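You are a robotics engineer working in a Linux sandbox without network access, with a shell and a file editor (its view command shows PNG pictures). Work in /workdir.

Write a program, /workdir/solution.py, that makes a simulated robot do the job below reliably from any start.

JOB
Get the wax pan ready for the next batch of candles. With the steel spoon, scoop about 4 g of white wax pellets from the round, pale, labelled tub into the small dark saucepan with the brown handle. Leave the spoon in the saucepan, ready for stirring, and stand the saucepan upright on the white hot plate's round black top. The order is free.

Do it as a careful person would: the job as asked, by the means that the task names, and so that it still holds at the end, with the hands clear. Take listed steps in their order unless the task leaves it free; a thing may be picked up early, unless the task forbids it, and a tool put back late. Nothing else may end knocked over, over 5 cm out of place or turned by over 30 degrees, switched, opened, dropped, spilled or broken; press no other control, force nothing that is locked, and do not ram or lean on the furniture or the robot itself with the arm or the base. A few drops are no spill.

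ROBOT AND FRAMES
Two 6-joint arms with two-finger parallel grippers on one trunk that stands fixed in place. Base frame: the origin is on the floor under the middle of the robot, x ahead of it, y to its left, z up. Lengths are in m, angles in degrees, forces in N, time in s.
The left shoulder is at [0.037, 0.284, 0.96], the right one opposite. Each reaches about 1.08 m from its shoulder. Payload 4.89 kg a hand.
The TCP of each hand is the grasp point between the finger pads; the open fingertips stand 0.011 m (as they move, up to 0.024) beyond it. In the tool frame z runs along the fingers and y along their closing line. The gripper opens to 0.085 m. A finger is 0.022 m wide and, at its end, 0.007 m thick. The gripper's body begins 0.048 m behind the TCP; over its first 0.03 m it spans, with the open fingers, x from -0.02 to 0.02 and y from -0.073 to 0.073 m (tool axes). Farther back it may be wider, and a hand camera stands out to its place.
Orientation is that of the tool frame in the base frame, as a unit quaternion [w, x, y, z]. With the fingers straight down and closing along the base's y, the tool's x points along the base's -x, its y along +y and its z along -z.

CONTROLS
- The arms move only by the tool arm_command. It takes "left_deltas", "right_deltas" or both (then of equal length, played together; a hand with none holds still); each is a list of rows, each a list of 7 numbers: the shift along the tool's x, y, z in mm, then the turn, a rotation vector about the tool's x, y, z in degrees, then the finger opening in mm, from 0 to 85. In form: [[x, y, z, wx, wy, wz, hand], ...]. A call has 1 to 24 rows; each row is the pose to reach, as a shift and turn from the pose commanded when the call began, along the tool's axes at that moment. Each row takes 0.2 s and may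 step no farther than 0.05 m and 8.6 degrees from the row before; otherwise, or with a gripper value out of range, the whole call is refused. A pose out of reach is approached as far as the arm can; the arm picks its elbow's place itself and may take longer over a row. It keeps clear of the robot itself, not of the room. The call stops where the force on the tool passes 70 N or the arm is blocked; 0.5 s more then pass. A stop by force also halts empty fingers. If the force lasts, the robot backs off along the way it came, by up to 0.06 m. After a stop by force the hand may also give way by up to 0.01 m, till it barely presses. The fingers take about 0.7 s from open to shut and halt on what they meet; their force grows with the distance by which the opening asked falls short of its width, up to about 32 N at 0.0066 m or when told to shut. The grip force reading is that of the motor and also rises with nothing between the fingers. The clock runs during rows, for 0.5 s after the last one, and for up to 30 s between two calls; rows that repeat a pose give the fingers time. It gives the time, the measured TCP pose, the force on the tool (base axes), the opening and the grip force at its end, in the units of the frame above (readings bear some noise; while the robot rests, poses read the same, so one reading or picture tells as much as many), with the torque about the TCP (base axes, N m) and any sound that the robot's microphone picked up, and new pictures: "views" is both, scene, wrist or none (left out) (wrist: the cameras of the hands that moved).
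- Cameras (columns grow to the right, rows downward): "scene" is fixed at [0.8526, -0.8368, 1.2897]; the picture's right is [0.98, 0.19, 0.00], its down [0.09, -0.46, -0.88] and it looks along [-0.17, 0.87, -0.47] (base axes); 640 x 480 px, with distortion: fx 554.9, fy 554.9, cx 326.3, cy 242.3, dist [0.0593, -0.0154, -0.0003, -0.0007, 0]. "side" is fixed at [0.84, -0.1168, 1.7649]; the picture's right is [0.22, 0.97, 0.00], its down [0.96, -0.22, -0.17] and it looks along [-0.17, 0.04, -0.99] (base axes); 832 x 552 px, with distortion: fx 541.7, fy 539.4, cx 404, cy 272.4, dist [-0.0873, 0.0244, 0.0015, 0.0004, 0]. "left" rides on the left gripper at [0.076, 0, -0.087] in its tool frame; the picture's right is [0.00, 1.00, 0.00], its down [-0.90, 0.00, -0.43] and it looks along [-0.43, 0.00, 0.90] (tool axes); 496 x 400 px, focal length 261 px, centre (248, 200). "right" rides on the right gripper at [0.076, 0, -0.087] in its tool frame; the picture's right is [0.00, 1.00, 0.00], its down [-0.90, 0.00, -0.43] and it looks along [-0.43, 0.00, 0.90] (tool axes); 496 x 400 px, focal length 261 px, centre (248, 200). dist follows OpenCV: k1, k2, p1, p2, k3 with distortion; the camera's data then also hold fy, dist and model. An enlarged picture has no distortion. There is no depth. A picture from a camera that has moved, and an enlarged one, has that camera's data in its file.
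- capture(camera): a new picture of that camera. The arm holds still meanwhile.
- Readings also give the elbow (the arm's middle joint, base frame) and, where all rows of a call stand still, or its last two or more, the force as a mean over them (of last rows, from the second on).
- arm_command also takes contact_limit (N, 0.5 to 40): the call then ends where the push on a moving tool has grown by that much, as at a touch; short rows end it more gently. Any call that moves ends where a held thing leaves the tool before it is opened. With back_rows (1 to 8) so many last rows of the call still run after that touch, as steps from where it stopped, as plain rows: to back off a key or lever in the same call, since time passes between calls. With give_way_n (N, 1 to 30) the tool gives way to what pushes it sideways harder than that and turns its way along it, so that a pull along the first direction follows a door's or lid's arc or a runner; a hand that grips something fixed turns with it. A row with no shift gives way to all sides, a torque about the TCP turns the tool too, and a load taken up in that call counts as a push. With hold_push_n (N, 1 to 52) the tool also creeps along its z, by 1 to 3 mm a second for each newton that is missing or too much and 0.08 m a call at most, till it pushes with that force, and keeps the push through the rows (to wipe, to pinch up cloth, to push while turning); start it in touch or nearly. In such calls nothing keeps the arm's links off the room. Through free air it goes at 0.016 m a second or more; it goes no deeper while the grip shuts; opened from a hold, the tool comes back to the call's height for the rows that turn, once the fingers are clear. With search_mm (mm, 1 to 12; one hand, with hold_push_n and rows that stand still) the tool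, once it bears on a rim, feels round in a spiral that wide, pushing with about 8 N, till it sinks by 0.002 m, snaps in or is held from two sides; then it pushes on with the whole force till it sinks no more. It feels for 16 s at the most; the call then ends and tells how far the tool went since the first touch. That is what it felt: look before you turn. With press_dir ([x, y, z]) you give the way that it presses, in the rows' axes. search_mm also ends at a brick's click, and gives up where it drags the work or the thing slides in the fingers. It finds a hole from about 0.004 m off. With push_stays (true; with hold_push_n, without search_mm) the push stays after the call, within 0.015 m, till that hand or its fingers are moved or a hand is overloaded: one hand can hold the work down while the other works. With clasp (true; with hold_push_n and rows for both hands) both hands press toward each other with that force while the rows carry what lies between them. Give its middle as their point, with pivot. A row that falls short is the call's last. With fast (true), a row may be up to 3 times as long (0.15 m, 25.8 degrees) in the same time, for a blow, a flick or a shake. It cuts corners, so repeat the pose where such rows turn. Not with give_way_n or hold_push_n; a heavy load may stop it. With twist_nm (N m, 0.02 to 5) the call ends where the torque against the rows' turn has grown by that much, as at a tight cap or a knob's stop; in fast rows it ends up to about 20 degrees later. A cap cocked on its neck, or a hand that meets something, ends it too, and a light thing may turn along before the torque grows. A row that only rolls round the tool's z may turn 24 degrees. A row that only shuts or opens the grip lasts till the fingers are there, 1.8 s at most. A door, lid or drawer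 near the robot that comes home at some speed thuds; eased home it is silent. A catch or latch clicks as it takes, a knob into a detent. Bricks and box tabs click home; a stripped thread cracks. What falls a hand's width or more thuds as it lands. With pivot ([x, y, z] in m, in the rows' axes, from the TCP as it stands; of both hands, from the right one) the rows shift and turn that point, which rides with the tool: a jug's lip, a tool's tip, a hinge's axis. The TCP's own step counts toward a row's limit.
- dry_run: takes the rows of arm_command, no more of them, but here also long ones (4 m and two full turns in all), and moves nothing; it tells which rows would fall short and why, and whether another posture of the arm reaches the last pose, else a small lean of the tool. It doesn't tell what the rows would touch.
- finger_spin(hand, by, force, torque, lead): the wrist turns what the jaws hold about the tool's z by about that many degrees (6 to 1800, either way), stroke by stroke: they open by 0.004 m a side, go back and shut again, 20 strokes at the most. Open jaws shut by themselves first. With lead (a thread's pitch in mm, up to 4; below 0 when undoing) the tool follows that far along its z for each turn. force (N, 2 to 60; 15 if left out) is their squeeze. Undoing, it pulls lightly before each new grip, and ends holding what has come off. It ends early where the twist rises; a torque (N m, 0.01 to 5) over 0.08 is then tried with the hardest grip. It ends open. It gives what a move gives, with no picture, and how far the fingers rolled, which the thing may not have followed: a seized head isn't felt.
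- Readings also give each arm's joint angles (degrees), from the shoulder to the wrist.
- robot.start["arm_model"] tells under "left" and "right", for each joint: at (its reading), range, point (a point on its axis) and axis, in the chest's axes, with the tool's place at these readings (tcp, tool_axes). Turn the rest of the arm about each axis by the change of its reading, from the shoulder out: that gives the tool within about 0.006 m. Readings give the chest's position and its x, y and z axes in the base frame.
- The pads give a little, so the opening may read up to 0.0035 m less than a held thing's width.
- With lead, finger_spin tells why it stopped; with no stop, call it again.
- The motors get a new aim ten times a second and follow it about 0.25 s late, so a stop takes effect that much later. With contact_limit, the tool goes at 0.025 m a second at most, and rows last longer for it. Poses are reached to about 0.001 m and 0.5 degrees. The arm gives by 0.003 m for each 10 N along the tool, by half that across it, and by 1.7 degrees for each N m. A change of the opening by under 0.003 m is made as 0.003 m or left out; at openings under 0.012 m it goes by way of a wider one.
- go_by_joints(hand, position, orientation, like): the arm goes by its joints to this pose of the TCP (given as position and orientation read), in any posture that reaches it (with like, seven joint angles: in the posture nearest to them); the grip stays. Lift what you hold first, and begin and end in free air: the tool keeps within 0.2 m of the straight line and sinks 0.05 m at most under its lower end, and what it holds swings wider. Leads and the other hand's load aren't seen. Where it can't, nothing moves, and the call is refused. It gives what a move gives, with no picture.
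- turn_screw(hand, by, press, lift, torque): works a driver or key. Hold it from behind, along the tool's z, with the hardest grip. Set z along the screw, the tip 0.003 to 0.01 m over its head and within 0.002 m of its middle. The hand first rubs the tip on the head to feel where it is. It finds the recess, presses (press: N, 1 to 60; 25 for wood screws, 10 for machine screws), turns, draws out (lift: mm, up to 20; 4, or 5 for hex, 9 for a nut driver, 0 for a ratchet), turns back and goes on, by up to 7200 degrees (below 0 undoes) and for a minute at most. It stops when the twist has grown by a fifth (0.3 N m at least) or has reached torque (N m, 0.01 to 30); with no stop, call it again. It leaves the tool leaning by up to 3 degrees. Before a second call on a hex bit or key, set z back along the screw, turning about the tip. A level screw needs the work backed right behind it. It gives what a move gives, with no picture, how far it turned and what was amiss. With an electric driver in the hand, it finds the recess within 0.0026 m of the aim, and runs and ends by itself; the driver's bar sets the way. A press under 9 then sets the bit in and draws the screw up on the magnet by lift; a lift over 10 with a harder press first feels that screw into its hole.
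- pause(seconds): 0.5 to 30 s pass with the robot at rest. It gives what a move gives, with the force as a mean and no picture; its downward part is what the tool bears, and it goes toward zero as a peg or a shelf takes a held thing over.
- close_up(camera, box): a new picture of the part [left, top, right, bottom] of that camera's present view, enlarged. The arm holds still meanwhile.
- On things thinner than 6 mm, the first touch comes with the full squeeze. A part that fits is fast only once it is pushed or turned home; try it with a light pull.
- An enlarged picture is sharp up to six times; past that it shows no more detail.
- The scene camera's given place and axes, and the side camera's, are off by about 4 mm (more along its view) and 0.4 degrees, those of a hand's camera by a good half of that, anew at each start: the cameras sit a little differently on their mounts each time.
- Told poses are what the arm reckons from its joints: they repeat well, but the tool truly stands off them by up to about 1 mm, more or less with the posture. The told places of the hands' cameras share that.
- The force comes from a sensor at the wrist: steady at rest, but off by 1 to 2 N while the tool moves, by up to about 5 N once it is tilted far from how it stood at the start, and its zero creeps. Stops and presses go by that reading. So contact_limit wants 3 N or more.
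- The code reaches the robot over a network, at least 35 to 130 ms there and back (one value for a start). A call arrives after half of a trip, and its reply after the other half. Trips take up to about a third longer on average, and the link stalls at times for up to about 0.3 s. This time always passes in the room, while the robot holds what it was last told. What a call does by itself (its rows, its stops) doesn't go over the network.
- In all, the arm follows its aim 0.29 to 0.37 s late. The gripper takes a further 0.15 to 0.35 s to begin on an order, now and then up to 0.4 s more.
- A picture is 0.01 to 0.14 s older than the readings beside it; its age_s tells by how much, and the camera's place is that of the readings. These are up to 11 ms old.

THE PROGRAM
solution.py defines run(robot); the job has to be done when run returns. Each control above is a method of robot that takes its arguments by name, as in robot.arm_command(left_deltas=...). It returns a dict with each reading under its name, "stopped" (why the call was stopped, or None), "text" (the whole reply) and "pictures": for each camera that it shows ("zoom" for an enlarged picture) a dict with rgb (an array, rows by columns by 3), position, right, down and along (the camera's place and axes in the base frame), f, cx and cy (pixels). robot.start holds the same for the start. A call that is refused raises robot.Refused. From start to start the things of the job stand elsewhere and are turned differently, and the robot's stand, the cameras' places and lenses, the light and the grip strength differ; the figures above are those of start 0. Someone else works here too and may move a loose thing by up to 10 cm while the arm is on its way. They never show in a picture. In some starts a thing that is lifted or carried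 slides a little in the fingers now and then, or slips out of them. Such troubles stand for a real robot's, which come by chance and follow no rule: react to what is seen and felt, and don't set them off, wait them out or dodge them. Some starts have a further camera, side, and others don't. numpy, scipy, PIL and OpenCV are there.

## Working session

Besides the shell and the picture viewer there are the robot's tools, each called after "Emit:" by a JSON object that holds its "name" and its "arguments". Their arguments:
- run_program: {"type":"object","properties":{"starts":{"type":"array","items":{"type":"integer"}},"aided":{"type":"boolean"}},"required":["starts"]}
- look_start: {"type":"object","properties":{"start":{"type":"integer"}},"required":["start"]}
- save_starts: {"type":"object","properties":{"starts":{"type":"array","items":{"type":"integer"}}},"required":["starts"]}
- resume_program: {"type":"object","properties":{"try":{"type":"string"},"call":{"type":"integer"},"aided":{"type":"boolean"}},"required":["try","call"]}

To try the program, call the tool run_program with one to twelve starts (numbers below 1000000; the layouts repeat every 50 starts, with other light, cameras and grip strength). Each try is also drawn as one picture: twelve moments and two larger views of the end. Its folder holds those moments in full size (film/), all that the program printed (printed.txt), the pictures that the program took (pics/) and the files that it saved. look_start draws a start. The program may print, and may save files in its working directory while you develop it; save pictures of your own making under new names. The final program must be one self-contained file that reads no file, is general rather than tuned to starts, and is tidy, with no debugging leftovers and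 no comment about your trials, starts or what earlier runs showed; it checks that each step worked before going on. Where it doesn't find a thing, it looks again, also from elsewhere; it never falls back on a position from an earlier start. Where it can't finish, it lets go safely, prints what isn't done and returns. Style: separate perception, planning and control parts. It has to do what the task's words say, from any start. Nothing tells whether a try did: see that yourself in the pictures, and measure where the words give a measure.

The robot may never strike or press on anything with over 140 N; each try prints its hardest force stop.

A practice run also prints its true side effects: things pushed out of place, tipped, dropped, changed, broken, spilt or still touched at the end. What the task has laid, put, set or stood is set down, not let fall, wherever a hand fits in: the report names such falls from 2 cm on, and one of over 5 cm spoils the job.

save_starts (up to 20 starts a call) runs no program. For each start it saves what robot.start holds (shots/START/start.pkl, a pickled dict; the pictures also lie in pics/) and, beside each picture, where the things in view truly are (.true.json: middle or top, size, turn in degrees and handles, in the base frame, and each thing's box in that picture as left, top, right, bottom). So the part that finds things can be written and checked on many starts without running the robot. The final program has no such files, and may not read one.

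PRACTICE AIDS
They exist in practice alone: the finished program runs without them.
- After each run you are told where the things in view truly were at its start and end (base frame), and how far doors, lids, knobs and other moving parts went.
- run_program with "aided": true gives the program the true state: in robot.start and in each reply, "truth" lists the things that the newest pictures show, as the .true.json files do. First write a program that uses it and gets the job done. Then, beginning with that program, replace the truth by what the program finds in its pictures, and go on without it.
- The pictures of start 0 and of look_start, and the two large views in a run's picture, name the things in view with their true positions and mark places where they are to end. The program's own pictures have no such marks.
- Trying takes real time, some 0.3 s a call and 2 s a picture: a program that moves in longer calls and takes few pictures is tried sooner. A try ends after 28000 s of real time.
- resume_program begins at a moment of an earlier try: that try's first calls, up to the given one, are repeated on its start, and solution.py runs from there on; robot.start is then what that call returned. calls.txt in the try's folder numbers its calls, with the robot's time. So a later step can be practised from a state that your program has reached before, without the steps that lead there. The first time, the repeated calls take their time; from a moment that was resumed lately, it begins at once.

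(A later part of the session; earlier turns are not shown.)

```bash
cd /workdir && cat src/g_job.py
```

```text
# =============================================================================
# The job
# =============================================================================

GRAMS = 4.0
THIN = 0.006  # the spoon's handle is thinner than this, and wider


def needed(plan, what):
    if plan is None:
        raise Stuck('found no way to ' + what)
    return plan


class Job:
    """The steps of the job. Each keeps its progress here, so that work can go on after a setback."""

    def __init__(self, robot):
        self.robot = robot
        self.things, self.arms = {}, {}
        self.plan = Planner(robot.start, self.things)
        self.arms.update({side: Arm(robot, side, self.arms) for side in OTHER})
        self.left, self.right = self.arms['left'], self.arms['right']
        self.last_seen = self.station = self.empty_bowl = None
        self.strokes, self.drift = [], np.zeros(3)
        self.load = self.poured = self.steepest = 0.0
        self.pan_staged = self.by_faces = self.spoon_laid = self.spoon_checked = self.pan_placed = False

    def work(self):
        self.survey()
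        if not (self.spoon_laid or self.right.holding):
            self.locate_spoon()
            if (self.poured or self.load) and stands_in(self.things['spoon'], self.things['pan']):
                self.reseat_spoon()
            else:
                self.make_room()
                self.take_spoon()
        if not self.poured:
            self.dose()
        if not self.spoon_laid:
            self.serve()
        self.carry_pan()

    def undone(self):
        steps = {'the pellets in the pan': self.poured, 'the spoon in the pan': self.spoon_laid,
                 'the pan on the hot plate': self.pan_placed}
        return [step for step, done in steps.items() if not done]

    # ---- Moving and looking ------------------------------------------------

    def go(self, arm, goal):
        level = bool(arm.holding and self.load)
        path = self.plan.transit(arm.side, arm.pose, goal, arm.opening, arm.other.pose, level)
        arm.follow(needed(path, f'move the {arm.side} arm'))

    def stand_back(self, arm):
        """Take an arm out of the other one's way; with the spoon it stays over the table."""
        goal = self.station[0] @ self.plan.spoon_hold if arm.holding else self.plan.rest(arm.side, arm.pose)
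        if apart(arm.pose, goal) > 0.02:
            self.go(arm, goal)

    def survey(self):
        """Find the things on the table, looking from further places while one is missing."""
        names = [name for name in OUTLINES if name != 'spoon' or not (self.right.holding or self.spoon_laid)]
        missing = [name for name in names if name not in self.things]
        for views in self.searches() if missing else ():
            if self.plan.table is None:
                self.plan.table = table_outline(views)
            for name in missing[:]:
                frame = find(name, views)
                if frame is None and name == 'pan' and self.spoon_laid:
                    frame = pan_on_plate(views, self.things['plate'])
                if frame is not None:
                    self.things[name] = frame
                    missing.remove(name)
            if not missing:
                break
        if set(missing) - {'spoon'}:
            raise Stuck('found no ' + ' and no '.join(missing))

    def searches(self):
        """Sets of views: of the spot where a thing went missing, then of the whole table from ever new places."""
        if self.last_seen is not None:
            yield self.look_down_on(self.last_seen)
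        fixed = [camera for camera in self.robot.start['pictures'] if camera not in OTHER]
        for turn in range(3):
            views = []
            for arm in self.arms.values():
                if not arm.holding:
                    self.stand_back(arm.other)
                    views += self.look_from(arm, self.plan.survey_poses(arm.side)[turn])
            for camera in fixed if turn else ():
                views.append(View(self.robot.capture(camera=camera)['pictures'][camera], on_hand=False))
            yield views

    def look_from(self, arm, frames):
        views = []
        for frame in frames:
            self.go(arm, frame)
            views.append(arm.look())
        return views

    def look_down_on(self, spot):
        """Views of a spot from three sides, by a free hand."""
        arm = self.left if spot[1] > 0.1 or self.right.holding else self.right
        self.stand_back(arm.other)
        frames = self.plan.viewpoints(arm.side, spot, arm.pose, arm.other.pose, 0.08)
        return self.look_from(arm, needed(frames, 'look at the table'))

    def sight(self, arm, name):
        """Check with a hand's camera that a thing is still there, and take its exact place."""
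        seen = track(name, arm.look(), self.things[name])
        if seen is None:
            raise Setback(name, 'is no longer in its place')
        self.things[name] = seen
        return seen

    def pinch(self, arm, name, least, most):
        """Shut the fingers and check that what they hold is as wide as it should be."""
        opening = arm.opening
        arm.grip(0)
        if not least < arm.gap < most:
            arm.grip(opening)
            arm.straight(arm.pose @ pose((0, 0, -0.07)), 0.02)
            raise Setback(name, 'was not between the fingers', place(arm.pose @ pose((0, 0, 0.1))))
        arm.holding, self.by_faces = name, arm.gap < THIN

    def leave(self, arm, opening):
        arm.grip(opening)
        arm.straight(raised(arm.pose, 0.08), 0.02)

    # ---- Taking the spoon --------------------------------------------------

    def locate_spoon(self):
        """Take the spoon's full pose where it was last seen or, if it was seen nowhere, at the tub or the pan."""
        known = 'spoon' in self.things
        for guess in [self.things['spoon']] if known else [lying_at(place(self.things[name])) for name in RIMS]:
            views = self.look_down_on(place(guess @ SPOON_MIDDLE))
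            for name in RIMS:
                seen = find(name, views[1:2])
                if seen is not None and apart(seen, self.things[name]) < 0.13:
                    self.things[name] = seen
            spoon = spoon_pose(views, guess, self.things)
            if spoon is not None and self.plan.on_table(place(spoon @ SPOON_MIDDLE)) > 0.01:
                self.things['spoon'] = spoon
                return
        raise Setback('spoon', 'is not where it should be') if known else Stuck('found no spoon')

    def take_spoon(self):
        """The right hand takes the handle, offered by the left one unless it stands free.

        Where there is no room for that, the spoon is laid elsewhere first.
        """
        self.load = self.steepest = 0.0
        for _ in range(4):
            spoon = self.things['spoon']
            if self.plan.can_take(spoon):
                self.stand_back(self.left)
                self.take_faces(spoon)
                self.load = 0.0 if self.poured else GRAMS
                return
            offer = self.plan.offering(spoon)
            if offer:
                self.hand_over(*offer)
                return
            self.park_spoon()
            self.locate_spoon()
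        raise Stuck('there is no room to take the spoon by its handle')

    def pinch_edges(self, arm, grip):
        """Feel down over the spoon and pinch it. Returns its pose, and the tool's in its frame."""
        spoon = self.things['spoon']
        self.stand_back(arm.other)
        arm.opening = SPOON_OPENING
        self.go(arm, raised(grounded(spoon @ grip), 0.09))
        if lies_flat(spoon) and place(grip)[0] > -0.09:
            spoon = self.sight(arm, 'spoon')
        goal = grounded(spoon @ grip)
        arm.follow(through([arm.pose, raised(goal, 0.06), raised(goal, 0.014)], 0.02))
        arm.feel(raised(goal, -0.006), 3.5)
        height = arm.pose[2, 3] - goal[2, 3]
        if height > 0.004:
            raise Setback('spoon', 'could not be reached', place(goal))
        arm.straight(raised(goal, height + 0.001))
        self.pinch(arm, 'spoon', THIN, 0.018)
        del self.things['spoon']
        return spoon, inverse(spoon) @ arm.pose

    def park_spoon(self):
        side, grip, way = needed(self.plan.parking(self.things['spoon']), 'lay the spoon within reach')
        arm = self.arms[side]
        hold = self.pinch_edges(arm, grip)[1]
        goal = grounded(way[-1] @ hold)
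        arm.follow(through([arm.pose, *(way[1:-1] @ hold), raised(goal, 0.01)], 0.015))
        arm.feel(goal, 3.5)
        self.leave(arm, SPOON_OPENING)
        self.things['spoon'] = way[-1]

    def hand_over(self, grip, offered):
        arm = self.left
        hold = self.pinch_edges(arm, grip)[1]
        arm.follow(through([arm.pose, raised(arm.pose, 0.008), offered @ hold], 0.008, 5))
        self.station = self.empty_bowl = None
        self.take_faces(offered)

    def take_faces(self, spoon):
        """The right hand takes the handle's flat faces from behind, the left one lets go, and the spoon is lifted."""
        left, right = self.left, self.right
        self.plan.spoon_hold = FIRM_GRIP
        self.station = self.station or needed(self.plan.inspection(), 'look into the spoon')
        right.opening = SPOON_OPENING
        self.go(right, spoon @ FIRM_GRIP @ pose((0, 0, -0.07)))
        if left.holding and left.gap < THIN:
            raise Setback('spoon', 'twisted in the fingers', place(spoon @ SPOON_MIDDLE))
        right.straight(spoon @ FIRM_GRIP, 0.012)
        self.pinch(right, 'spoon', 0.001, THIN)
        self.things.pop('spoon', None)
        if left.holding:
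            left.grip(SPOON_OPENING)
            left.straight(left.pose @ pose((0, 0, -0.06)), 0.02)
            self.stand_back(left)
        right.straight(raised(right.pose, 0.1), 0.015)

    def put_spoon_down(self):
        """Stand the bowl on bare table and let the handle slide off the opened fingers."""
        arm, spoon = self.right, self.station[0]
        self.stand_back(arm)
        arm.straight(raised(arm.pose, -0.08), 0.02)
        arm.feel(raised(arm.pose, -0.03), 3.5)
        arm.grip(SPOON_OPENING)
        arm.straight(arm.pose @ pose((0, 0, -0.07)), 0.008)
        return place(spoon @ SPOON_MIDDLE)

    # ---- Dosing ------------------------------------------------------------

    def dose(self):
        """Get the right load on the spoon: scoop while it is too small, shed over the tub while too large."""
        for attempt in range(16):
            self.weigh()
            if abs(self.load - GRAMS) < min(0.25 + 0.05 * attempt, 0.7):
                return
            if self.load > GRAMS:
                self.shed(shedding_pitch(GRAMS / self.load, self.steepest))
            else:
                self.scoop()
        raise Stuck('the right amount of pellets would not stay on the spoon')

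    def weigh(self):
        """Show the spoon to the left camera: measure its load and how it lies in the fingers."""
        spoon, eyes = self.station
        self.go(self.right, spoon @ self.plan.spoon_hold)
        views = []
        for eye in eyes:
            self.go(self.left, eye)
            views.append(self.left.close_up(place(spoon @ pose((-0.012, 0, 0))), 0.12))
        bowl = Bowl(views, self.right.pose @ inverse(self.plan.spoon_hold))
        if bowl.agreement < 0.35:
            self.shed(SHED[-1][2])
            raise Setback('spoon', 'lay badly in the fingers', self.put_spoon_down())
        self.empty_bowl = self.empty_bowl or bowl
        self.plan.spoon_hold = inverse(bowl.frame) @ self.right.pose
        self.load = bowl.grams(self.empty_bowl)

    def hover(self, name, yaw):
        """Hold the spoon over the tub or the pan. Returns how far that stands from where it was thought."""
        before = self.things[name]
        self.stand_back(self.left)
        self.go(self.right, self.plan.over(before, yaw))
        return place(self.sight(self.right, name)) - place(before)

    def scoop(self):
        drift = self.drift
        yaw = needed(self.plan.scoop_yaw(self.strokes, drift), 'scoop')
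        self.hover('tub', yaw)
        self.strokes.append(yaw)
        self.load, self.steepest, self.drift = GRAMS, 0.0, drift + DRAG * heading(yaw)
        for path in self.plan.scoop(yaw):
            self.right.follow(path)
        self.drift = drift + self.hover('tub', yaw)

    def shed(self, pitch):
        yaw, path = needed(self.plan.shedding(pitch), 'tip the spoon over the tub')
        path = shifted(path, self.hover('tub', yaw))
        self.steepest = pitch
        self.right.follow(path)
        self.right.follow(path[::-1])

    def serve(self):
        """Turn the spoon over low in the pan, turn it back and leave it leaning on the rim."""
        arm = self.right
        self.stage_pan()
        yaw, paths = needed(self.plan.serving(self.things['pan']), 'empty the spoon into the pan')
        offset = self.hover('pan', yaw)
        pour, lay, way_back = (shifted(path, offset) for path in paths)
        self.poured, self.load = self.poured + self.load, 0.0
        arm.follow(pour)
        arm.follow(lay)
        arm.grip(SPOON_OPENING)
        self.things['spoon'], self.spoon_laid = arm.pose @ inverse(self.plan.spoon_hold), True
        arm.follow(way_back)

    def reseat_spoon(self):
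        """Set a spoon that fell into the pan properly against the rim, away from the pan's handle."""
        self.poured, self.load = self.poured + self.load, 0.0
        self.spoon_laid = self.spoon_checked = True
        plan = self.plan.reseating(self.things['spoon'])
        if plan is None:
            return
        side, grip, swing = plan
        arm, axis = self.arms[side], place(self.things['pan'])
        spoon, hold = self.pinch_edges(arm, grip)
        lifted = [swung(raised(spoon, 0.008), axis, angle) for angle in np.linspace(0, swing, 9)]
        spoon = swung(spoon, axis, swing)
        arm.follow(through(lifted, 0.008) @ hold)
        arm.feel(spoon @ hold, 3.5)
        self.leave(arm, SPOON_OPENING)
        self.things['spoon'] = spoon

    # ---- The pan -----------------------------------------------------------

    def make_room(self):
        """While both hands are free, put the pan where it leaves some play and doesn't bar the spoon's way."""
        if not self.pan_staged:
            self.stage_pan(0.012, self.plan.spoon_lane())
            self.pan_staged = True

    def stage_pan(self, play=0.0, lane=NO_SOLID):
        """Slide and turn the pan on the table, if the arms can't do the rest where it stands."""
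        pan, filled = self.things['pan'], self.spoon_laid
        if self.plan.pan_fits(pan, filled, play, lane):
            return
        slide = self.plan.pan_slide(filled, self.right.pose if self.right.holding else None, lane)
        if slide is None and play:
            return self.stage_pan()
        side, grip, path = needed(slide, 'bring the pan within reach')
        arm = self.arms[side]
        self.stand_back(arm.other)
        arm.opening = PAN_OPENING
        self.go(arm, raised(pan @ grip, 0.08))
        seen = turned_to_handle(arm.look(), pan)
        if seen is None or abs(wrap(yaw_of(seen) - yaw_of(pan))) > 6:
            raise Setback('pan', 'is no longer in its place')
        self.take_handle(arm, pan @ grip)
        arm.follow(path @ grip)
        self.things['pan'] = path[-1]
        self.leave(arm, PAN_OPENING)

    def take_handle(self, arm, goal):
        arm.straight(raised(goal, 0.04), 0.02)
        if arm.feel(goal, 5):
            raise Setback('pan', 'could not be reached')
        self.pinch(arm, 'pan', 0.012, 0.024)

    def carry_pan(self):
        """The left hand carries the pan by its handle while the right camera watches the hot plate."""
        arm = self.left
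        self.stage_pan()
        yaw = needed(self.plan.carry_yaw(self.things['pan']), 'carry the pan')
        self.go(self.right, needed(self.plan.watching(self.things['pan'], yaw, self.right.pose), 'see the hot plate'))
        arm.opening = PAN_OPENING
        self.go(arm, raised(self.things['pan'] @ CARRYING_GRIP, 0.05))
        pan = self.sight(arm, 'pan')
        self.check_spoon(pan)
        self.take_handle(arm, pan @ CARRYING_GRIP)
        self.check_plate(pan)
        hold = self.pan_in_hand(CARRYING_GRIP)
        for stage in range(1, 5):
            arm.straight(self.plan.carry(pan, yaw)[stage] @ hold, 0.015, 4)
            hold = self.pan_in_hand(hold)
            if stage == 3:
                self.check_plate(pan)
        goal = self.plan.carry(pan, yaw)[-1]
        arm.straight(raised(goal, 0.012) @ hold, 0.008, 3)
        if not arm.feel(raised(goal, -0.012) @ hold, 4):
            raise Stuck('the pan did not meet the hot plate')
        self.leave(arm, PAN_OPENING)
        self.check_result(goal)

    def pan_in_hand(self, hold):
        """The left tool's pose in the frame of the pan it holds, as its camera shows that."""
        arm = self.left
        seen, agreement = fit_outline([arm.look()], OUTLINES['pan'], arm.pose @ inverse(hold), (9, 9, 15, 0, 5, 2))
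        return inverse(seen) @ arm.pose if agreement > LEAST_AGREEMENT['pan'] else hold

    def check_spoon(self, pan):
        """Before the pan is lifted: the spoon has to lean in it, clear of its handle."""
        if not self.spoon_checked:
            spoon = leaning_spoon([self.left.look()], 'pan', pan)
            if spoon is None or abs(swing_clear(yaw_of(spoon), pan)) > 20:
                raise Setback('spoon', 'does not lean in the pan as it should', place(pan))

    def check_plate(self, pan):
        """See that the hot plate is still there; if not, take the hand back over the pan's old place."""
        try:
            if apart(pan, self.things['plate']) > 0.13:
                self.sight(self.right, 'plate')
        except Setback:
            back = pan @ CARRYING_GRIP
            self.left.straight(raised(back, self.left.pose[2, 3] - back[2, 3]), 0.015, 4)
            raise

    def check_result(self, pan):
        views = [arm.look() for arm in self.arms.values()]
        if all(track('pan', view, pan) is None for view in views):
            raise Setback('pan', 'does not stand on the hot plate')
        self.pan_placed = True
        self.spoon_laid = any(leaning_spoon([view], 'pan', pan) is not None for view in views)

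    # ---- Trouble -----------------------------------------------------------

    def recover(self, setback):
        """Forget what was known of the thing and take the hands clear, ready to look again."""
        lost = self.things.pop(setback.name, None)
        self.last_seen = place(lost) if setback.near is None else setback.near
        self.spoon_checked = False
        if setback.name == 'spoon':
            self.spoon_laid = False
            self.plan.necks.reverse()
            if setback.near is not None:
                self.things['spoon'] = lying_at(setback.near)
        self.free_hands()

    def free_hands(self):
        """Set down straight below what is held from above, and lift low hands."""
        for arm in self.arms.values():
            if arm.holding and not (arm is self.right and self.by_faces):
                arm.feel(raised(arm.pose, -0.11), 4)
                self.leave(arm, PAN_OPENING)
            if arm.pose[2, 3] < TABLE + 0.13:
                arm.straight(raised(arm.pose, TABLE + 0.14 - arm.pose[2, 3]), 0.02)

    def let_go(self):
        self.free_hands()
        if self.right.holding:
            if self.load:
                self.shed(SHED[-1][2])
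            self.put_spoon_down()
            self.free_hands()


def run(robot):
    job = Job(robot)
    try:
        for _ in range(10):
            try:
                job.work()
                break
            except Setback as setback:
                print(f'{setback}; looking again.')
                job.recover(setback)
    except (Stuck, Setback, robot.Refused) as trouble:
        print(f'Stopping: {trouble}.')
    try:
        job.let_go()
    except (Stuck, Setback, robot.Refused) as trouble:
        print(f'Could not take the hands clear: {trouble}.')
    if job.undone():
        print('Not done: ' + '; '.join(job.undone()) + '.')
    else:
        print(f'Done, with about {job.poured:.1f} g of pellets.')
```

```bash
cd /workdir && cat src/a_geometry.py src/b_shapes.py src/d_reach.py src/f_control.py
```

```text
"""Scoop about 4 g of wax pellets into the saucepan, leave the spoon in it and stand it on the hot plate.

Parts: geometry, shapes, perception, planning, control and the job itself.
Poses are 4 x 4 matrices in the base frame; lengths are in metres, angles in degrees.
"""
from copy import copy
from itertools import product

import cv2
import numpy as np
from scipy import ndimage
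from scipy.spatial.transform import Rotation


# =============================================================================
# Geometry
# =============================================================================

def pose(at=(0, 0, 0), yaw=0.0, pitch=0.0, roll=0.0):
    """A frame at a place; a positive pitch points its x axis downward."""
    frame = np.eye(4)
    frame[:3, :3] = Rotation.from_euler('ZYX', [yaw, pitch, roll], degrees=True).as_matrix()
    frame[:3, 3] = at
    return frame


def place(frame):
    return frame[..., :3, 3]


def bearing(vector):
    return np.degrees(np.arctan2(vector[1], vector[0]))


def yaw_of(frame):
    return bearing(frame[:3, 0])


def pitch_of(frame):
    return -np.degrees(np.arcsin(frame[2, 0]))


def roll_of(frame):
    return np.degrees(np.arctan2(frame[2, 1], frame[2, 2]))


def heading(yaw):
    yaw = np.radians(yaw)
    return np.stack([np.cos(yaw), np.sin(yaw), np.zeros_like(yaw)], -1)


def wrap(angle):
    return (angle + 180) % 360 - 180


def length(vector):
    return np.linalg.norm(vector, axis=-1)


def unit(vector):
    return vector / np.maximum(length(vector), 1e-12)[..., None]


def dot(a, b):
    return np.sum(a * b, -1)


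def inverse(frame):
    return np.linalg.inv(frame)


def transform(frames, points):
    """Points (n, 3) given in one frame or in each of several, in the outer frame."""
    return points @ np.swapaxes(frames[..., :3, :3], -1, -2) + frames[..., None, :3, 3]


def shifted(frame, by):
    return pose(by) @ frame


def raised(frame, by):
    return shifted(frame, (0, 0, by))


def swung(frame, about, by):
    """The frame after a turn about the upright through a point."""
    return pose(about, by) @ shifted(frame, -about)


def turn_between(a, b):
    """Rotation vector (degrees) from a to b, in a's axes."""
    return Rotation.from_matrix(a[:3, :3].T @ b[:3, :3]).as_rotvec(degrees=True)


def apart(a, b):
    return length(place(a) - place(b))


def polyline(corners, step):
    """Evenly spaced points along straight lines through the corners."""
    run = np.r_[0, np.cumsum(length(np.diff(corners, axis=0)))]
    return np.stack([np.interp(np.arange(0, run[-1], step), run, column) for column in corners.T], -1)


def through(frames, step=0.04, turn=8.0):
    """Evenly spaced poses along straight lines through the frames, the first included."""
    path = [frames[0][None]]
    for a, b in zip(frames, frames[1:]):
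        spin = turn_between(a, b)
        count = max(1, int(np.ceil(max(apart(a, b) / step, length(spin) / turn))))
        share = np.linspace(0, 1, count + 1)[1:, None]
        leg = np.tile(np.eye(4), (count, 1, 1))
        leg[:, :3, :3] = a[:3, :3] @ Rotation.from_rotvec(share * spin, degrees=True).as_matrix()
        leg[:, :3, 3] = place(a) + share * (place(b) - place(a))
        path.append(leg)
    return np.concatenate(path)


# =============================================================================
# Shapes of the things and of the hand
# =============================================================================
# Tub, pan and hot plate have their frames at the middle of their undersides; the pan's x runs
# along its handle. The spoon's frame lies in the middle of the bowl's rim, x toward the tip.

TABLE = 0.76
UP = np.array([0.0, 0.0, 1.0])
DOWN = pose(pitch=180)

TUB_RADIUS, TUB_HEIGHT, BED_HEIGHT = 0.056, 0.075, 0.029
PAN_RADIUS, PAN_HEIGHT, MELT_HEIGHT = 0.049, 0.055, 0.037
PLATE_RADIUS, PLATE_HEIGHT = 0.055, 0.066

BOWL_LENGTH, BOWL_WIDTH, BOWL_DEPTH = 0.051, 0.041, 0.009
SPOON_TIP = pose((BOWL_LENGTH / 2, 0, 0))
SPOON_MIDDLE = pose((-0.06, 0, 0))
SPOON_PINCH = np.array([-0.11, 0, 0])
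SPOON_LIE = pose((0, 0, 0.0115))
# The spoon's edge from the handle's end to the tip: x, half width, z.
SPOON_EDGE = np.array([
    (-146, 2, -10.5), (-137, 4, -9.5), (-100, 6, -3), (-60, 7.1, 2.2), (-41, 5.4, 3.5), (-30, 6.5, 1.3),
    (-24.9, 7.9, 0), (-23, 10.6, 0), (-20.4, 13.5, 0), (-17.1, 16, 0), (-13.5, 17.9, 0), (-9.8, 19.2, 0),
    (-5.9, 20.1, 0), (0, 20.4, 0), (6, 19.7, 0), (9.9, 18.7, 0), (13.5, 17.1, 0), (17, 15, 0), (20, 12.4, 0),
    (22.4, 9.1, 0), (24.2, 5.5, 0), (25.2, 1, 0)]) / 1000
SPOON_SPINE = np.array([(x, 0, z) for x, z in (
    (-143, -10), (-128, -8), (-114, -5.5), (-100, -3), (-80, -0.5), (-60, 2.2), (-41, 3.5), (-20, -3.5),
    (0, -9), (23, -1))]) / 1000

CAMERA = pose((0.076, 0, -0.087))
CAMERA_AXES = np.array([[0, 1, 0], [-0.9026, 0, -0.4305], [-0.4305, 0, 0.9026]])
FINGER_LINE = 0.07  # below this slope a hand camera sees its own fingers


def handle_point(radius):
    """The middle of the pan's handle at this distance from the pan's axis."""
    return np.array([radius, 0, 0.0455 + 0.11 * (radius - 0.068)])


def circle(radius, height, count=90):
    return radius * heading(np.linspace(0, 360, count, endpoint=False)) + height * UP


def face_down(spoon):
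    return spoon[2, 2] < 0


def lying_at(spot):
    """The pose of a spoon that lies on the table with its middle under a spot."""
    return pose((*spot[:2], TABLE)) @ SPOON_LIE @ inverse(SPOON_MIDDLE)


def spoon_outline(start=-0.144):
    """Closed outline of the spoon from this x on, counter-clockwise seen from above."""
    side = polyline(SPOON_EDGE, 0.002)
    side = side[side[:, 0] >= start]
    return np.concatenate([side * (1, -1, 1), side[::-1]])


def plate_outline():
    """The hot plate's black disc, seen along x: its lower edge in front, its upper edge behind."""
    points = circle(PLATE_RADIUS, PLATE_HEIGHT)
    points[:, 2] -= np.interp(points[:, 0], (-0.008, 0.008), (0.01, 0.0015))
    return points


def pad_outline(gap):
    """The edges of the finger pads that a hand's own camera sees, in the tool frame."""
    corners = np.array([(-11, 0, -14), (-11, 0, 10.6), (11, 0, 10.6), (11, 6.8, 10.6), (11, 6.8, -26.6),
                        (11, 1.3, -26.6), (11, 1.3, 5)]) / 1000
    pad = polyline(corners + (0, gap / 2, 0), 0.001)
    return np.concatenate([pad, pad * (1, -1, 1)])


OUTLINES = {
    'tub': circle(TUB_RADIUS, TUB_HEIGHT),
    'pan': circle(PAN_RADIUS, PAN_HEIGHT - 0.0015),
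    'plate': plate_outline(),
    'spoon': spoon_outline(),
}
SPOON_HANDLE = OUTLINES['spoon'][OUTLINES['spoon'][:, 0] < -0.05]
RIMS = {'tub': (TUB_RADIUS, TUB_HEIGHT), 'pan': (PAN_RADIUS, PAN_HEIGHT)}


def hand_balls(opening):
    """Balls (x, y, z, radius) that cover the hand and its camera, in the tool frame."""
    half = opening / 2
    side = [(0, half + 0.003, 0.008, 0.011), (0, half + 0.006, -0.012, 0.013), (0, half + 0.016, -0.03, 0.016),
            (0, 0.038 + half / 2, -0.048, 0.015), (0, 0.053 + half / 8, -0.07, 0.017), (0, 0.036, -0.088, 0.02),
            (-0.053, 0.013, -0.097, 0.024)]
    middle = [(0, 0, -0.075, 0.03), (0, 0, -0.11, 0.04), (0, 0, -0.15, 0.042), (0, 0, -0.195, 0.045),
              (0.082, 0, -0.1, 0.03), (0.055, 0, -0.125, 0.018)]
    return np.concatenate([side, np.multiply(side, (1, -1, 1, 1)), middle])


# =============================================================================
# Planning
# =============================================================================

class Reach:
    """Closed-form inverse kinematics of one arm, in the elbow-up posture it starts in."""

    def __init__(self, start, side):
        model = start['arm_model'][side]
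        live = [i for i, axis in enumerate(model['axis']) if length(axis) > 0.5]
        point, axis = np.array(model['point'])[live], unit(np.array(model['axis'])[live])
        self.limits = np.array(model['range'])[live]
        self.limits[4, 0] = 10
        self.base = point[0] + start['chest position']
        self.mirror = np.sign(axis[0, 2])
        self.upper, self.fore, self.wrist = (
            length(np.cross(point[i + 1] - point[i], axis[j])) for i, j in ((1, 1), (2, 1), (4, 5)))
        self.offset = abs(dot(point[4] - point[0], axis[1]))
        self.hand = dot(model['tcp'] - point[4], np.array(model['tool_axes'][2]))

    def wrist_axes(self, path):
        """The wrist's centre, the arm plane's outward and sideways directions, and the wrist link's."""
        along = path[:, :3, 2]
        centre = place(path) - self.hand * along
        span = centre - self.base
        swing = np.degrees(np.arcsin(np.clip(self.offset / length(span[:, :2]), 0, 1)))
        plane = bearing(span.T) - self.mirror * swing
        side = heading(plane + 90)
        return centre, heading(plane), side, unit(np.cross(along, side))

    def solve(self, path):
        """Joint angles for each tool pose, and balls (x, y, z, radius) that cover forearm and wrist."""
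        centre, out, side, link = self.wrist_axes(path)
        along, across = path[:, :3, 2], path[:, :3, 0]
        knuckle = centre - self.wrist * link
        ahead, up = dot(knuckle - self.base, out), knuckle[:, 2] - self.base[2]
        bend = np.arccos(np.clip(
            (ahead ** 2 + up ** 2 - self.upper ** 2 - self.fore ** 2) / (2 * self.upper * self.fore), -1, 1))
        lift = np.arctan2(ahead, up) - np.arctan2(self.fore * np.sin(bend), self.upper + self.fore * np.cos(bend))
        angles = np.degrees(np.stack([
            self.mirror * np.arctan2(out[:, 1], out[:, 0]), lift, bend,
            lift + bend + np.arctan2(link[:, 2], dot(link, out)),
            np.arccos(np.clip(dot(along, side), -1, 1)),
            np.unwrap(np.arctan2(dot(np.cross(across, link), along), -dot(link, across)))], -1))
        elbow = self.base + self.upper * (np.sin(lift)[:, None] * out + np.cos(lift)[:, None] * UP)
        end = knuckle - self.mirror * self.offset * side
        centres = np.stack([centre, knuckle, end, 0.75 * end + 0.25 * elbow, (end + elbow) / 2], 1)
        radii = np.broadcast_to([[0.06], [0.06], [0.06], [0.045], [0.045]], (len(path), 5, 1))
        return angles, np.concatenate([centres, radii], -1)

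    def roll(self, frame):
        """The last joint's angle at a tool pose."""
        return self.solve(frame[None])[0][0, 5]

    def slack(self, angles):
        """Degrees left to the nearest joint limit; a nearly straight elbow counts as one."""
        low = self.limits[:, 0] + [0, 0, 14, 0, 0, 0]
        return min((angles - low).min(), (self.limits[:, 1] - angles).min())

    def swing(self, a, b):
        """A straight path from a to b on which the wrist rolls within its range."""
        rolls = [self.roll(a), self.roll(b)]
        lean = np.degrees(np.arccos(np.clip(a[:3, 2] @ b[:3, 2], -1, 1)))
        count = int(max(apart(a, b) / 0.045, np.hypot(lean, rolls[1] - rolls[0]) / 7)) + 1
        share = np.linspace(0, 1, count + 1)[:, None]
        path = np.tile(np.eye(4), (count + 1, 1, 1))
        path[:, :3, 2] = along = unit(a[:3, 2] + share * (b[:3, 2] - a[:3, 2]))
        path[:, :3, 3] = place(a) + share * (place(b) - place(a))
        roll = Rotation.from_rotvec(along * (rolls[0] + share * (rolls[1] - rolls[0])), degrees=True)
        path[:, :3, 0] = roll.apply(-self.wrist_axes(path)[3])
        path[:, :3, 1] = np.cross(along, path[:, :3, 0])
        return through(path, 0.048, 8.4)


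# =============================================================================
# Control
# =============================================================================

class Stuck(Exception):
    """The job can't go on."""


class Setback(Exception):
    """A thing isn't where it was thought to be: moved, missed or dropped, maybe near a known spot."""

    def __init__(self, name, what, near=None):
        super().__init__(f'The {name} {what}')
        self.name, self.near = name, near


class Arm:
    """One arm: follows paths of tool poses and takes pictures with its camera."""

    def __init__(self, robot, side, arms):
        self.robot, self.side, self.arms = robot, side, arms
        self.picture = robot.start['pictures'][side]
        self.holding = None
        self.read(robot.start)
        self.opening = min(self.gap, WIDE_OPEN)
        self.mount = mount_offset(self.picture, self.gap)

    @property
    def other(self):
        return self.arms[OTHER[self.side]]

    def read(self, reply):
        self.pose = pose(reply[self.side + '_position'])
        self.pose[:3, :3] = Rotation.from_quat(np.roll(reply[self.side + '_orientation'], -1)).as_matrix()
        self.gap = reply[self.side + '_opening']

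    def send(self, frames, **options):
        """One call that takes the tool through the frames. Returns why it was stopped, if it was."""
        rows = [np.r_[1000 * place(inverse(self.pose) @ frame), turn_between(self.pose, frame),
                      1000 * self.opening].tolist() for frame in frames]
        reply = self.robot.arm_command(**{self.side + '_deltas': rows}, **options)
        for arm in (self, self.other):
            arm.read(reply)
            if arm.holding and (arm.gap < 0.0002 or f'{arm.side} hand): the held thing left' in str(reply['stopped'])):
                lost, arm.holding = arm.holding, None
                raise Setback(lost, 'slipped out of the fingers', place(arm.pose @ pose((0, 0, 0.06))))
        return reply['stopped']

    def follow(self, path, **options):
        """Run a path. Returns False if a touch ended it, which contact_limit has to allow."""
        path = list(path)
        if len(path) > 1 and self.is_at(path[0]):
            path.pop(0)
        while path:
            path = list(through([self.pose] + path, 0.049, 8.5)[1:])
            frames, path = path[:24], path[24:]
            stopped = self.send(frames, **options)
            if stopped and 'contact_limit' in options:
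                return False
            if stopped or not self.is_at(frames[-1], 0.012, 4):
                raise Stuck(f'the {self.side} arm was held up ({stopped or "it fell short"})')
        return True

    def is_at(self, frame, distance=0.002, angle=1.0):
        return apart(self.pose, frame) < distance and length(turn_between(self.pose, frame)) < angle

    def straight(self, goal, step=0.03, turn=8.0, **options):
        return self.follow(through([self.pose, goal], step, turn), **options)

    def feel(self, goal, force=4.0):
        """Go slowly toward the goal. Returns whether a touch ended the move."""
        return not self.straight(goal, 0.003, contact_limit=force)

    def grip(self, opening):
        self.opening, self.holding = opening, None
        self.send([self.pose] * 2)

    def view(self, picture):
        return View(picture, offset=self.pose[:3, :3] @ self.mount)

    def look(self):
        return self.view(self.robot.capture(camera=self.side)['pictures'][self.side])

    def close_up(self, point, width):
        """An enlarged picture that is this wide at the point."""
        x, y, depth = CAMERA_AXES @ transform(inverse(self.pose @ CAMERA), point[None])[0]
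        size = np.array(self.picture['rgb'].shape[1::-1])
        half = size / size[0] * min(self.picture['f'] * width / depth, size[0]) / 2
        middle = np.array([x, y]) * self.picture['f'] / depth + (self.picture['cx'], self.picture['cy'])
        middle = np.clip(middle, half, size - half)
        box = np.r_[middle - half, middle + half].astype(int).tolist()
        return self.view(self.robot.close_up(camera=self.side, box=box)['pictures']['zoom'])
```

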